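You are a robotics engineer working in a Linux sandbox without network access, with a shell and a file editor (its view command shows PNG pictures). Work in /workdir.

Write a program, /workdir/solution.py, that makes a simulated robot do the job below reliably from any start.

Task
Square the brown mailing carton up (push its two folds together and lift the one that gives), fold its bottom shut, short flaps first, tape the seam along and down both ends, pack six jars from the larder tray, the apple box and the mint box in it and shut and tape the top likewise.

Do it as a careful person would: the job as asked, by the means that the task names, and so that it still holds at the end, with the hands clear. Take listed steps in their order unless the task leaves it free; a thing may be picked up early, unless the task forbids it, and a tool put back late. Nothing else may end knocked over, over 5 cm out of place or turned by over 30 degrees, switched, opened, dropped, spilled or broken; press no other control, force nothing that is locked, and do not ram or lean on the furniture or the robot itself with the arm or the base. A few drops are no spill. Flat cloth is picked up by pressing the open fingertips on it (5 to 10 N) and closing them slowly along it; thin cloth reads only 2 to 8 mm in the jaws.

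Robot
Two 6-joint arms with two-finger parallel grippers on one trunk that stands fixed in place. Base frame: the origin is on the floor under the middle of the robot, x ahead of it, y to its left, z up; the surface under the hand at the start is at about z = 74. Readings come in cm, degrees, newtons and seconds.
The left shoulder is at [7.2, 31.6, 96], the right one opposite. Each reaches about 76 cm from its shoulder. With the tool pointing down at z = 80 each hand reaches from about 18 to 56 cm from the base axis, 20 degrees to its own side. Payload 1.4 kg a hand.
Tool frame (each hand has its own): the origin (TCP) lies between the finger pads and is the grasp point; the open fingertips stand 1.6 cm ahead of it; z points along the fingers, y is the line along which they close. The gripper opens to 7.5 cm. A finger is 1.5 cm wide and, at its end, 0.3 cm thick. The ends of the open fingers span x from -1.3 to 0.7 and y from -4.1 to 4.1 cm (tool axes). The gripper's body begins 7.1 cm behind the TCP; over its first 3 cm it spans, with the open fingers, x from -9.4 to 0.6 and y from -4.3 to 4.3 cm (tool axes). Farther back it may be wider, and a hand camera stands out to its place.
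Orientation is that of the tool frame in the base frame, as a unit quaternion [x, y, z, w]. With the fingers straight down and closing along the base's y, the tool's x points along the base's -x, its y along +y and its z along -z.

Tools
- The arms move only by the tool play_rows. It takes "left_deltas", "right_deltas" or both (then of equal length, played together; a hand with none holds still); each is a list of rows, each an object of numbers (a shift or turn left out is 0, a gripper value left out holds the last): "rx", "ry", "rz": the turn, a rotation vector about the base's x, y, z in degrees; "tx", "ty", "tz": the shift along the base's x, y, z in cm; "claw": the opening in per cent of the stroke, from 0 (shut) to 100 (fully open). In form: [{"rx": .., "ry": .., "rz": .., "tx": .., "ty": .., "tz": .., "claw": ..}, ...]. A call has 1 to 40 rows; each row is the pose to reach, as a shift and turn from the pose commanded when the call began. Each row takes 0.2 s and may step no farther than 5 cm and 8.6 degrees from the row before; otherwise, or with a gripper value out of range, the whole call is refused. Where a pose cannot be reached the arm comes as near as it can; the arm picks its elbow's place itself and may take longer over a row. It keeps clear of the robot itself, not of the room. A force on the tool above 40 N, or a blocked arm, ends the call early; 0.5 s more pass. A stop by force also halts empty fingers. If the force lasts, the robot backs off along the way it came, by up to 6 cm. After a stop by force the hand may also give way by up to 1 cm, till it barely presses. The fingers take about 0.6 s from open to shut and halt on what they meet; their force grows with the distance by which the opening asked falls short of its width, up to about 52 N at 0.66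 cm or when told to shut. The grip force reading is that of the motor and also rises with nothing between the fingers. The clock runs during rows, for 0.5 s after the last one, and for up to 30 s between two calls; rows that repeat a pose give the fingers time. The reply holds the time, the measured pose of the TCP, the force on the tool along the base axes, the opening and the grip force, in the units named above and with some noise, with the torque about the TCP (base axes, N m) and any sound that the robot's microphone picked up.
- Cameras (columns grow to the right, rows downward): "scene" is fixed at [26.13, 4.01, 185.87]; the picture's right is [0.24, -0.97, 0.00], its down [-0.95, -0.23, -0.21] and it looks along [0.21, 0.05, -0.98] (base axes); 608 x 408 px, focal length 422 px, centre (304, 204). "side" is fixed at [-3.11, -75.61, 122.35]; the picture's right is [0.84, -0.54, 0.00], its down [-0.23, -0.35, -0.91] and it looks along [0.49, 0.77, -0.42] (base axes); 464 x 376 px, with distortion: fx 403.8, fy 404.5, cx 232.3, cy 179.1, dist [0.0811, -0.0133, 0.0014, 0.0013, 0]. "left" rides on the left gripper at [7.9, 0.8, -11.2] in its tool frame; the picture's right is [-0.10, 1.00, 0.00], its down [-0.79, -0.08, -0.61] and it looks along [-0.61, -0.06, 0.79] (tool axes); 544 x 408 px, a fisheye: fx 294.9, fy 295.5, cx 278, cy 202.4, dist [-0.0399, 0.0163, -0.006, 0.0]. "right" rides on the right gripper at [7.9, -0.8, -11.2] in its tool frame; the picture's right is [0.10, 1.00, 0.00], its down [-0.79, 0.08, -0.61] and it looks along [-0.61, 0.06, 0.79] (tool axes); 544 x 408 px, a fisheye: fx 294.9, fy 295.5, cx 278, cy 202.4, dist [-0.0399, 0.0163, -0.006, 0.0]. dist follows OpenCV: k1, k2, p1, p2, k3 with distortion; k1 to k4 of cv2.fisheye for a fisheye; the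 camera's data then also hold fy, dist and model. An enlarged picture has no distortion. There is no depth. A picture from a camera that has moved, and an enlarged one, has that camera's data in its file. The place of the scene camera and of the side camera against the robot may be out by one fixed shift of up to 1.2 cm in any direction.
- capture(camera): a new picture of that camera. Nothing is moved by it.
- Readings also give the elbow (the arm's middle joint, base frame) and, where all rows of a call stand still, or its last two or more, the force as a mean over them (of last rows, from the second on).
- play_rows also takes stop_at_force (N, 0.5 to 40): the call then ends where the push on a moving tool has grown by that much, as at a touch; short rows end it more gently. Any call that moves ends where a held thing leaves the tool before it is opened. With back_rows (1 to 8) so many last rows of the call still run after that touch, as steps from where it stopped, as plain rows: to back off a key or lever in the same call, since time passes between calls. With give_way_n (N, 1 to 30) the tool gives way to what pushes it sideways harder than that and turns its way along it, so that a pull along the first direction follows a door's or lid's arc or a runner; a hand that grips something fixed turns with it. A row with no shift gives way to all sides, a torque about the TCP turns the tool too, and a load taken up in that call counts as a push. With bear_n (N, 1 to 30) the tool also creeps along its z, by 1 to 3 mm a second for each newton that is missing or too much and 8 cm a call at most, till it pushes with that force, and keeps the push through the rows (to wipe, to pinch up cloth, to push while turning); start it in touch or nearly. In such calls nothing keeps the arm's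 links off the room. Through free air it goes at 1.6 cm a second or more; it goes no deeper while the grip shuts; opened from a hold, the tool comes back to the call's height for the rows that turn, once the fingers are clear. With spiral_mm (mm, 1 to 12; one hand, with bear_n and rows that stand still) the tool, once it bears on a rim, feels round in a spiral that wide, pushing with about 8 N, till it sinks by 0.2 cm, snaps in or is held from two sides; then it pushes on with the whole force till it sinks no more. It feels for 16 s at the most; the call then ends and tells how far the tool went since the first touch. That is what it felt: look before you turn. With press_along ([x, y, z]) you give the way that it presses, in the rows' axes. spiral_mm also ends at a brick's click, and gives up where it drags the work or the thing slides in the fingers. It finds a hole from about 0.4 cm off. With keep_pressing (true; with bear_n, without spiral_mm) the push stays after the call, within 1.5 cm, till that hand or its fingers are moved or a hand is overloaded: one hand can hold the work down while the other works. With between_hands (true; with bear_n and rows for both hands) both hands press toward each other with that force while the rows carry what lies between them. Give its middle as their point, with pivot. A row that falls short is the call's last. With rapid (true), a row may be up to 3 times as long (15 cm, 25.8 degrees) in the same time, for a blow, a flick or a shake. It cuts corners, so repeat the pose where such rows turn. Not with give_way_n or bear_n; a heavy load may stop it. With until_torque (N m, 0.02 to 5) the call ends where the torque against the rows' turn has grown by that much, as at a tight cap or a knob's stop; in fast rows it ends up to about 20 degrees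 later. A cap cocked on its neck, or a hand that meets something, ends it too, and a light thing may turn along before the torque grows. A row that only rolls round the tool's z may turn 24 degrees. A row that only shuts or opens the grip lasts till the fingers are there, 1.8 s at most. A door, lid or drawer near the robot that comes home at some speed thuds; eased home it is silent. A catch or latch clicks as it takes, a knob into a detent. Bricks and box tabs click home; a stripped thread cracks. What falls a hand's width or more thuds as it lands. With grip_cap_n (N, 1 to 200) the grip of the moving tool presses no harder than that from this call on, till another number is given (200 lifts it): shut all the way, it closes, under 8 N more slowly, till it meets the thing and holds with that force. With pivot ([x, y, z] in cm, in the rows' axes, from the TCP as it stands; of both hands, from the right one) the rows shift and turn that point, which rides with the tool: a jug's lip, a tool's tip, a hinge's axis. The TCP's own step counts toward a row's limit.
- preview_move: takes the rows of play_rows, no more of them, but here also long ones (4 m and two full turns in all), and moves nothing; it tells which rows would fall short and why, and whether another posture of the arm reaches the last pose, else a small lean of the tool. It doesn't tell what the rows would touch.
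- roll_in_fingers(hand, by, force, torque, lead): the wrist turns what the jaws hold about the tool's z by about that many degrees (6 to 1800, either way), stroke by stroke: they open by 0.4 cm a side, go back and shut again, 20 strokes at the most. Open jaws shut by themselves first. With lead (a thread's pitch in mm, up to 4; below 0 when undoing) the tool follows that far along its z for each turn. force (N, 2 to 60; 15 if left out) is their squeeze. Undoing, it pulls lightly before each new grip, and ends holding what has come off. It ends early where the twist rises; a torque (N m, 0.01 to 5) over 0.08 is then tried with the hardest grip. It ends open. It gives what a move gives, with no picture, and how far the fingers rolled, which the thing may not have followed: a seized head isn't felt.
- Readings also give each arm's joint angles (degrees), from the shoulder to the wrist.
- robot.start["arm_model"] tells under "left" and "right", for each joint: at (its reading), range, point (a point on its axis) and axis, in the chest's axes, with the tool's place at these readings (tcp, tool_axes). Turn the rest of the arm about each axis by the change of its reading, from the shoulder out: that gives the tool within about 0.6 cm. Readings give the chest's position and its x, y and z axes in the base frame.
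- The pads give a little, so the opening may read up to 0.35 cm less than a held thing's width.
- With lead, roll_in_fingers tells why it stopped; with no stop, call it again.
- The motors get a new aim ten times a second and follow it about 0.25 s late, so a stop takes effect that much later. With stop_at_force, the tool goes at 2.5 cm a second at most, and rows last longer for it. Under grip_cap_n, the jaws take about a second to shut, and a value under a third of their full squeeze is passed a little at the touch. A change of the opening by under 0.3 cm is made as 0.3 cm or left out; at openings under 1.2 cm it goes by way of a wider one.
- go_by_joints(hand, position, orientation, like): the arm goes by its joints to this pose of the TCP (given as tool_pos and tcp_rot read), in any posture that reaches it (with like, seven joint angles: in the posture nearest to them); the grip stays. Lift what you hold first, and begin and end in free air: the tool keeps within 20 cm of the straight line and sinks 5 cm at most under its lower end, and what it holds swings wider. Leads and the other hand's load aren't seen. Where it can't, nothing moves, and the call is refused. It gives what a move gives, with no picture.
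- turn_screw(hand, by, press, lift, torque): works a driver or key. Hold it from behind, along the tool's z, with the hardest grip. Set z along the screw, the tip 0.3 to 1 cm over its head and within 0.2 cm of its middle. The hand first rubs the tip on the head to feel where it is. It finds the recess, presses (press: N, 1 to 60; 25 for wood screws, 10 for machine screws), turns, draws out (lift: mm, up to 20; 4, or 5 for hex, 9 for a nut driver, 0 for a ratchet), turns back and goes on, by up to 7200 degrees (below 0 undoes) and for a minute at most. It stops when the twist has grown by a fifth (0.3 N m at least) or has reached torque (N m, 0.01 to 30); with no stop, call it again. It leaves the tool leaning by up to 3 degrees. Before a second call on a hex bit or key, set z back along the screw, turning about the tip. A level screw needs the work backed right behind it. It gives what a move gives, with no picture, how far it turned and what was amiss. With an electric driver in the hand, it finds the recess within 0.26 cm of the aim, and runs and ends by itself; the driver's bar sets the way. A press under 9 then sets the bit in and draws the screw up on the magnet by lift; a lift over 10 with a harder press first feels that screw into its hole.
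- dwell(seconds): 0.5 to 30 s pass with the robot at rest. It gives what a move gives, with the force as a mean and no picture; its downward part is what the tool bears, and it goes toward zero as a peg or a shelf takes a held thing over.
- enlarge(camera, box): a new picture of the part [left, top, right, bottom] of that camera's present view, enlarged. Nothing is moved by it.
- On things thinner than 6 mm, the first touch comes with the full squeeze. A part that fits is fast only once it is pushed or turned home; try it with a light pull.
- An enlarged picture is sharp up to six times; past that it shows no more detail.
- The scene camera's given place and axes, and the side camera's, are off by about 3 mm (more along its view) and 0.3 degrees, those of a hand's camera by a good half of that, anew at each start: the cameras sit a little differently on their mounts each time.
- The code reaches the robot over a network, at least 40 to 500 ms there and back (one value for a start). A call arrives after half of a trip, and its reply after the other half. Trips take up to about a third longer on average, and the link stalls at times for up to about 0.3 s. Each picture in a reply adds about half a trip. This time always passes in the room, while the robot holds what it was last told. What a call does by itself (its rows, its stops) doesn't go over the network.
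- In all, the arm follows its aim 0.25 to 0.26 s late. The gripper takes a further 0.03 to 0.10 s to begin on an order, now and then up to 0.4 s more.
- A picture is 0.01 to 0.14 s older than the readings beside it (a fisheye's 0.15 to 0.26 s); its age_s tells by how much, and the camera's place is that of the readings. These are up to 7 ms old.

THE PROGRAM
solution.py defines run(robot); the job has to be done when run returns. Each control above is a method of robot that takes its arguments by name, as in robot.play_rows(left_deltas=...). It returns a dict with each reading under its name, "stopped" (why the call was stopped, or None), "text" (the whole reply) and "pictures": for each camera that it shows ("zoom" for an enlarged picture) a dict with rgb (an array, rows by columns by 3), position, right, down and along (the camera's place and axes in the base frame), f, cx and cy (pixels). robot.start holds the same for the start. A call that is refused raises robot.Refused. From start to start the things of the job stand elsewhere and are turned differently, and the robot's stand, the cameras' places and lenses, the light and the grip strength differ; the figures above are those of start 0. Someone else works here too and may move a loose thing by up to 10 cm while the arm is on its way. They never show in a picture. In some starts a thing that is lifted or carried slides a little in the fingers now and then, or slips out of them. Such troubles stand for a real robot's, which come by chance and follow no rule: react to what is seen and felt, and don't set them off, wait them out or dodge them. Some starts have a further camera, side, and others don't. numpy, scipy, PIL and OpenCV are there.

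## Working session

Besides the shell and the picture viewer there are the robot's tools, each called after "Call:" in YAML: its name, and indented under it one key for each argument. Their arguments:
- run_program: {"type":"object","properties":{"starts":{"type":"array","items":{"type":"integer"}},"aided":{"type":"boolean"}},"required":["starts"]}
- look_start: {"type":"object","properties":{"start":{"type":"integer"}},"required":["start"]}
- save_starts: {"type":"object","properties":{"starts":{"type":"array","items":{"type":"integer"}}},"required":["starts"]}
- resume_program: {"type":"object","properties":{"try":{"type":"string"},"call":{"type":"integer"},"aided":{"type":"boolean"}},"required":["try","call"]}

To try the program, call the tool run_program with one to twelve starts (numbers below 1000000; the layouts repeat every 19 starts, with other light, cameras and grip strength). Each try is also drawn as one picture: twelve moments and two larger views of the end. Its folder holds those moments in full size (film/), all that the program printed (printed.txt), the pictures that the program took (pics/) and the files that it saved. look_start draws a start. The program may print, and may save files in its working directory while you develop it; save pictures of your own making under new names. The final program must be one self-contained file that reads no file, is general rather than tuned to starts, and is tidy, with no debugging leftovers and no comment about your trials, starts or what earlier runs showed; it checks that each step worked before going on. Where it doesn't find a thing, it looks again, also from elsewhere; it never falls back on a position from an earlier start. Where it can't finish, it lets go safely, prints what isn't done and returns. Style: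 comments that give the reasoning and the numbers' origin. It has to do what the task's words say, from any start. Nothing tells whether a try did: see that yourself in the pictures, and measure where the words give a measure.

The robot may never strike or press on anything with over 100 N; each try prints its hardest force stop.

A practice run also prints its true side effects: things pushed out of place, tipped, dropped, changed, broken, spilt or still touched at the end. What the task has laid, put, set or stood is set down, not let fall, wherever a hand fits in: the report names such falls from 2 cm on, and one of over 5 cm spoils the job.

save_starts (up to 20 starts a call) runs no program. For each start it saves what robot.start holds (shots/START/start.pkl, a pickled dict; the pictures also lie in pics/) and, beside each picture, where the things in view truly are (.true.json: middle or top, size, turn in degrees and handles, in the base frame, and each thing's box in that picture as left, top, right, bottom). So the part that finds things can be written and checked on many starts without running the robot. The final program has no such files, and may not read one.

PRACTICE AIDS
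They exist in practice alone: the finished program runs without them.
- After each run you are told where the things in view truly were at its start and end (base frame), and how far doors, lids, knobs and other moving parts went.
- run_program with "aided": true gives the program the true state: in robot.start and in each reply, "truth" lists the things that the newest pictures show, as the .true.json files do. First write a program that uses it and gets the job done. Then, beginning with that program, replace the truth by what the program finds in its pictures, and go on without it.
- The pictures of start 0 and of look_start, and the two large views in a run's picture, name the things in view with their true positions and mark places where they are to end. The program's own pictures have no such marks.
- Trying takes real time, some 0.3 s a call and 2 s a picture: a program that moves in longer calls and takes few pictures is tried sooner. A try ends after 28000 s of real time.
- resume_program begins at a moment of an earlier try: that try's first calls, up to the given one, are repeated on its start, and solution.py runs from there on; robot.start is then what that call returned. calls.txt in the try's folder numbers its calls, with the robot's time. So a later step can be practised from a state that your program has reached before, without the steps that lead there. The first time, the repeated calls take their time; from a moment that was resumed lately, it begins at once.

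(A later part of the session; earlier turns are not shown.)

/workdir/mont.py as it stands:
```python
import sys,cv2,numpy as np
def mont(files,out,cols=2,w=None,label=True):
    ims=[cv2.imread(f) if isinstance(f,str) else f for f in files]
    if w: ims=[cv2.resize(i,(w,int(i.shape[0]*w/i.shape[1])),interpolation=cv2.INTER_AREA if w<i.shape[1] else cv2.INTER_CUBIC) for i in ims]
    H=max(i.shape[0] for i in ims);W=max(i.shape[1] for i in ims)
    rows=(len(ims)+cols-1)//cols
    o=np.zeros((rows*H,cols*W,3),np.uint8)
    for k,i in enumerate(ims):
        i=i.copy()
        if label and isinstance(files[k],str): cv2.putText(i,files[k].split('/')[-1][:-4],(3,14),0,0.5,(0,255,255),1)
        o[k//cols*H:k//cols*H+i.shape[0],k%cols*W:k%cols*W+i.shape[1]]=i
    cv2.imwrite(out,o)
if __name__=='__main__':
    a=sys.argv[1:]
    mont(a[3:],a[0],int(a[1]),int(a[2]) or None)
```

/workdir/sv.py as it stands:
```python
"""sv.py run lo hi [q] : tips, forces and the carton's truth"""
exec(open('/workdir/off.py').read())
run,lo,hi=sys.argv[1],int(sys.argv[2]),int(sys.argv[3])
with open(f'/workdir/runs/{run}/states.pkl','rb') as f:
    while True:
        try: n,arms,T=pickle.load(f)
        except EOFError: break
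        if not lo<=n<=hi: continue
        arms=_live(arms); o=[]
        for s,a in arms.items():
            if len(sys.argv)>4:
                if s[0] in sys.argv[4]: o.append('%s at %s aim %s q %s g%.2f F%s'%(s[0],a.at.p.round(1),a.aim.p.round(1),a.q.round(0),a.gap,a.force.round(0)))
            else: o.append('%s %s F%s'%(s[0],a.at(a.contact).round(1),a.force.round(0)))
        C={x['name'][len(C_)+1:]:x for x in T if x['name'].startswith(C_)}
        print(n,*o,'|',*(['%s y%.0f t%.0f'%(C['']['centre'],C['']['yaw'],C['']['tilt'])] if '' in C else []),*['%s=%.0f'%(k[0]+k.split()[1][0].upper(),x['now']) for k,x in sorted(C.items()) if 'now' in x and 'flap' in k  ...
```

```bash
cd /workdir && for s in 41 42 43 44 46 47 51 52 57 58; do echo -n "$s: "; grep "held .* off" runs/059_start$s/log.txt | sed 's/.*held \(.\)[a-z]* *[a-z]* *\([0-9]*\) *off in tool \[\(.*\)\] tilt \([0-9None]*\).*/\1\2(\3;\4)/' | sed 's/  */ /g; s/-0\. /0 /g; s/0\. /0 /g' | tr '\n' ' '; echo; done; grep -h "left the tool" runs/059_start42/calls.txt runs/059_start58/calls.txt | head -3; python3 sv.py 059_start58 155 158 lr | cut -c1-250; python3 sv.py 059_start42 150 156 lr | cut -c1-250;  python3 sv.py 059_start41 375 377 r | cut -c1-100;  python3 sv.py 059_start43 304 306 l | cut -c1-100
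```

```text
41: g( 0.1 0.1 -0.1;1) g(-0.1 0.1 0.3;91) g( 0.7 -0.1 0.2;4) j0(-0.3 0.3 -0.2;8) j2( 0.3 -0.1 0.1;12) j1( 0.3 -0.2 0.1;17) j5(0 0.1 0.2;12) j4(-0.2 -0.3 0.1;12) j3(0.6 0.3 0.1;0) j3(-0.4 0.4 0.2;8) a( 0.7 0 -0.1;0) a( 2.1 0.2 22.7;90) m( 0.3 -0.1 -0.4;0) m(-0.4 0.1 -0.2;16) g(0.1 0.1 0.4;90) g( 0.2 -0.4 0.1;0) g(0.1 0.2 0.4;91) g( 0 -0.3 0.2;0) g(0.1 0.5 0.1;1) 
42: g(-0.1 0.2 0.2;1) g(nan nan nan;None) g(nan nan nan;None) 
43: g(-0.3 -0.2 0 ;0) g( 0.2 0 0.3;91) g( 0.4 0.1 -0.1;1) j1(-0.3 0.2 0 ;8) j4( 0.1 -0.1 0.3;8) j0( 0.1 -0.1 -0.1;16) j2(0 -0.1 -0.1;16) j3(-0.2 0.2 -0.1;0) j3( 4.6 5. 15.6;90) 
44: g(0 0.4 0.1;1) g(-0.4 0.2 0.2;91) g(-0.3 -0.4 0 ;1) j4(-0.2 0.2 0 ;8) j5(0 0 -0.1;12) j1( 0.3 -0.1 0 ;16) j3(0.2 0.1 0 ;16) j2(-0.2 -0.4 0.7;12) j0(-0.1 0.3 0.1;0) j0(-0.2 0.3 0.1;12) a(-0.1 0.1 -0.1;8) m( 0 -0.1 -0.4;0) m(-0.2 0.3 -0.1;11) g(-0.4 0.1 0.3;91) g( 0.6 -0.4 0.5;5) g(-0.5 0.2 0.5;1) 
46: g(0 0.4 0.1;1) g(-0.4 0.1 -0.1;91) g(-0.3 -0.5 -0.2;0) j0(-0.7 0.1 -0.1;8) j3(-0.2 0.2 0.1;12) j2(0 0.1 0.3;16) j1(-0.4 0.3 0 ;16) j4( 0.1 -0.1 0.2;12) j5(-0.6 0 0.1;12) a(-0.2 -0.4 -0.6;8) m(-0.3 0.3 -0.3;16) g(-0.4 0.1 0.2;91) g(-0.3 -0.3 -0.1;0) g( 0.4 0.2 -0.4;0) 
47: g(-0.2 0 0.2;0) g(-0.3 0 2.9;107) g(0 -0.2 2.6;18) g(-0.3 -0.1 0.2;91) g( 1.9 -0.1 0 ;3) j4(-0.2 0 0 ;7) j5(-0.3 0.2 0.1;12) j0( 0.2 0.1 -0.3;16) j2(-0.4 0 -0.1;0) j2(-0.2 0.1 0 ;16) j1( 0.1 0 -0.1;0) j1( 0.2 0.1 -0.1;12) j3( 0.1 0.2 -0.1;0) j3(-0.4 0 -0.1;12) a(-0.3 -0.1 0.2;8) m( 0.4 0.1 -0.7;0) m(-0.3 0.1 -0.2;17) g(-0.3 0 0.6;94) g(-0.1 -0.2 0.3;2) g(-0.3 0.1 0.1;91) g(-0.1 0 -0.3;0) g(-0.4 0.1 0.3;91) g( 0.3 -0.1 0 ;1) 
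51: g(-0.2 0.4 0.2;1) g(0 0.4 0.1;91) g( 0 -0.5 0.1;0) j0(-0.4 0.6 0.1;8) j3( 0.4 -0.1 -0.1;12) j1( 0.5 -0.5 0.2;16) j5(0.3 0.1 0.3;16) j2(-0.1 -0.6 0.1;12) j4(-0.2 0.4 0.1;11) a(-0.6 0.2 -0.1;7) m(-0.6 0.4 0 ;11) g(-0.3 0.2 0.2;91) g( 0 -0.4 0 ;0) g( 0.4 0.4 -0.1;0) 
52: g(0 0.2 0.3;0) g(-0.1 -0.1 0.1;90) g( 0 -0.2 0.1;1) j2( 0.3 -0.3 0.2;7) j0(-0.4 -0.2 0.4;12) j5(-0.4 0 0.1;16) j1(-0.3 -0.4 0.3;16) j4(0 0.3 -0.5;11) j3( 0.5 -0.3 -0.5;11) a(-0.4 0 0 ;8) m(0.4 0.3 0 ;0) m(-0.2 0.3 0.1;12) g(0 0.1 0 ;90) g( 0.1 -0.3 0.1;0) g(0.2 0.3 0 ;0) 
57: g( 0.1 0.3 -0.2;1) g(-0.6 0.2 -0.3;91) g(-0.5 -0.4 -0.1;0) j0(-0.2 0.4 0.2;8) j2( 0.2 -0.3 0.2;12) j5(-0.3 -0.4 0 ;16) j4( 0 -0.2 -0.1;12) j3(-0.2 -0.3 0.1;12) j1(-0.3 0.5 0.3;8) a(-0.2 0.2 -0.3;8) m( 0.4 -0.5 0 ;1) m(-0.2 0.4 -0.1;12) g(-0.2 0.1 -0.2;91) g(-0.4 -0.5 0 ;0) g( 0.3 0.1 -0.2;0) 
58: g( 0.1 -0.1 0.2;1) 
155 l at [37.7  0.3 91.9] aim [37.9 -0.1 92.6] q [ 42.   5. 131. -10.  86.  -3.] g4.67 F[-0.  0. 25.] r at [ 34.6 -55.2  76.3] aim [ 34.7 -55.1  76.2] q [-49.  37. 109.  32.  91.  91.] g5.22 F[-1. -0.  2.] | [35.9, -11.3, 86.4] y-46 t90 bB=90 fB=90 l
156 l at [37.7  0.3 91.9] aim [37.9 -0.1 92.6] q [ 42.   5. 131. -10.  86.  -3.] g4.67 F[-0. -1. 24.] r at [ 34.6 -55.2  76.2] aim [ 34.7 -55.1  76.2] q [-49.  37. 109.  32.  91.  91.] g2.20 F[-1.  0.  1.] | [35.9, -11.3, 86.4] y-46 t90 bB=90 fB=90 l
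157 l at [38.7 -0.7 93.7] aim [37.9 -0.1 92.6] q [ 42.   5. 130. -17.  86.  -3.] g4.70 F[0. 1. 7.] r at [ 34.9 -54.8  90.4] aim [ 34.7 -55.1  90.2] q [-49.  22.  96.  60.  90.  91.] g0.00 F[-0.  0.  0.] | [35.4, -12.0, 86.4] y-46 t90 bB=67 fB=80 lB=8
158 l at [39.1 -0.9 93.5] aim [37.9 -0.1 92.6] q [ 42.   6. 130. -18.  87.  -5.] g4.67 F[1. 1. 6.] r at [ 34.9 -54.8  90.4] aim [ 34.9 -54.8  90.4] q [-49.  22.  96.  60.  90.  91.] g5.25 F[ 0.  0. -0.] | [35.5, -12.9, 86.4] y-46 t90 bB=62 fB=62 lB=8
150 l at [37.   1.  91.9] aim [37.9  0.5 92.6] q [ 42.   1. 135. -10.  86.  -0.] g4.62 F[ 1.  0. 23.] r at [ 34.6 -53.5  76.2] aim [ 34.7 -53.2  76.2] q [-45.  35. 112.  34.  92.  95.] g2.18 F[0. 0. 2.] | [36.2, -10.4, 86.4] y-44 t90 bB=90 fB=90 lB=9
151 l at [37.   1.  91.9] aim [37.9  0.5 92.6] q [ 42.   1. 135. -10.  86.  -0.] g4.62 F[ 0.  0. 24.] r at [ 34.6 -53.2  90. ] aim [ 34.7 -53.2  90.2] q [-44.  20.  99.  62.  92.  95.] g2.18 F[ 0. -1. -6.] | [36.2, -10.4, 86.4] y-44 t90 bB=90 fB=90 l
152 l at [37.   1.  91.9] aim [37.9  0.5 92.6] q [ 42.   1. 135. -10.  86.  -0.] g4.62 F[ 0. -1. 22.] r at [ 62.6 -23.9 106.9] aim [ 62.6 -23.7 106. ] q [ -6.  29.  95. -36.  40.  15.] g1.64 F[-1.  1. -1.] | [36.2, -10.4, 86.4] y-44 t90 bB=90 fB=90 l
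153 l at [37.   1.  91.9] aim [37.9  0.5 92.6] q [ 42.   1. 135. -10.  86.  -0.] g4.62 F[ 0. -1. 22.] r at [ 62.6 -23.9 106.9] aim [ 62.6 -23.7 106. ] q [ -6.  29.  95. -36.  40.  15.] g1.64 F[-1.  1. -1.] | [36.2, -10.4, 86.4] y-44 t90 bB=90 fB=90 l
154 l at [37.   1.  91.9] aim [37.9  0.5 92.6] q [ 42.   1. 135. -10.  86.  -0.] g4.62 F[ 0. -1. 22.] r at [ 62.6 -23.9 106.9] aim [ 62.6 -23.7 106. ] q [ -6.  29.  95. -36.  40.  15.] g1.64 F[-1.  1. -1.] | [36.2, -10.4, 86.4] y-44 t90 bB=90 fB=90 l
155 l at [38.1  0.1 93.6] aim [37.9  0.5 92.6] q [ 42.   0. 134. -17.  86.  -0.] g4.62 F[ 0. -0.  6.] r at [ 62.5 -23.9 107.5] aim [ 57.  -19.4 103.6] q [ -6.  29.  96. -38.  40.  15.] g0.00 F[-0.  0.  0.] | [35.8, -11.1, 86.4] y-44 t90 bB=68 fB=80 l
156 l at [38.9  0.  93.4] aim [37.9  0.5 92.6] q [ 41.   2. 134. -18.  86.  -1.] g4.62 F[0. 1. 5.] r at [ 55.9 -18.7 103.9] aim [ 52.6 -16.5 100.4] q [  0.  19. 120. -53.  47.  12.] g0.00 F[-2. -0.  1.] | [36.3, -11.9, 86.4] y-44 t90 bB=66 fB=53 lB=8
375 r at [ 48.2 -47.6  87.8] aim [ 48.1 -47.5  88.1] q [ -9.  39.  83.  56. 114. -95.] g3.31 F[-2. -
376 r at [ 48.2 -47.6  87.8] aim [ 48.1 -47.5  88.1] q [ -9.  39.  83.  56. 114. -95.] g3.31 F[-2. -
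377 r at [ 51.4 -21.6  98.8] aim [43.4 -3.1 99.8] q [ 25.  35.  65.  74. 115. -89.] g1.36 F[-1. -2. 
304 l at [58.3 36.4 87.8] aim [58.5 36.5 87.8] q [  -2.   59.   39.   81.   93. -110.] g4.88 F[ 6.  
305 l at [58.3 36.4 87.8] aim [58.5 36.5 87.8] q [  -2.   59.   39.   81.   93. -110.] g4.88 F[ 6.  
306 l at [57.  21.5 94.2] aim [42.2  0.4 99.2] q [  15.   48.   46.   80.   94. -104.] g0.00 F[ 1.  
```

```bash
cd /workdir && python3 mont.py v.png 3 520 runs/059_start42/see153_carton.png runs/059_start42/find189.png runs/059_start58/s00__scene.png runs/059_start43/s00__scene.png runs/059_start41/film/11*.png runs/059_start47/film/11*.png
```

```text
(no output)
```

View /workdir/v.png

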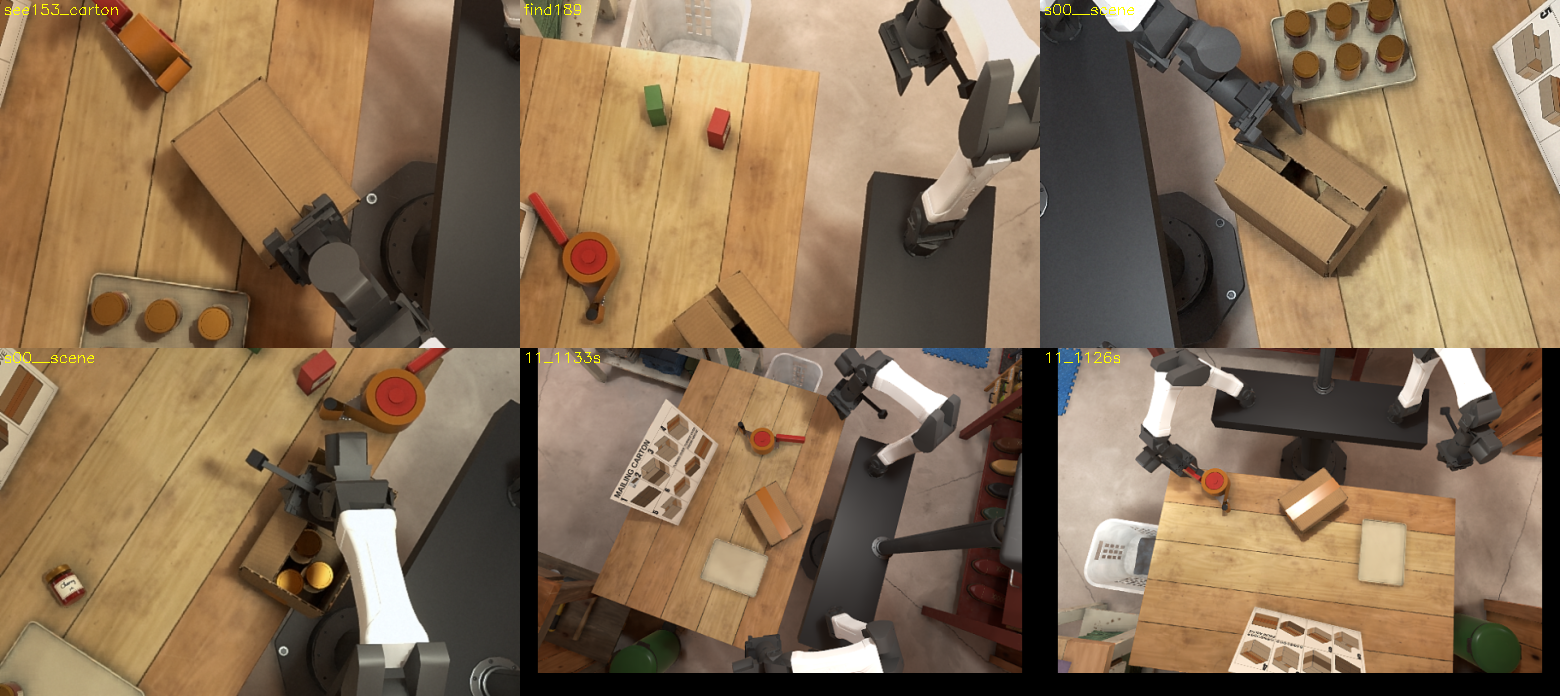

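```bash
cd /workdir && wc -l src/*.py && cat build.sh
```

```text
   295 src/a_base.py
   267 src/b_robot.py
   116 src/c_see.py
   146 src/c_things.py
   115 src/d_calib.py
   278 src/dev.py
   245 src/e_world.py
   815 src/f_job.py
  2277 total
#!/bin/bash
# build.sh exp/file.py : dev build
cd /workdir; cat src/[a-z]_*.py src/dev.py $1 > solution.py; python3 -m py_compile solution.py
```

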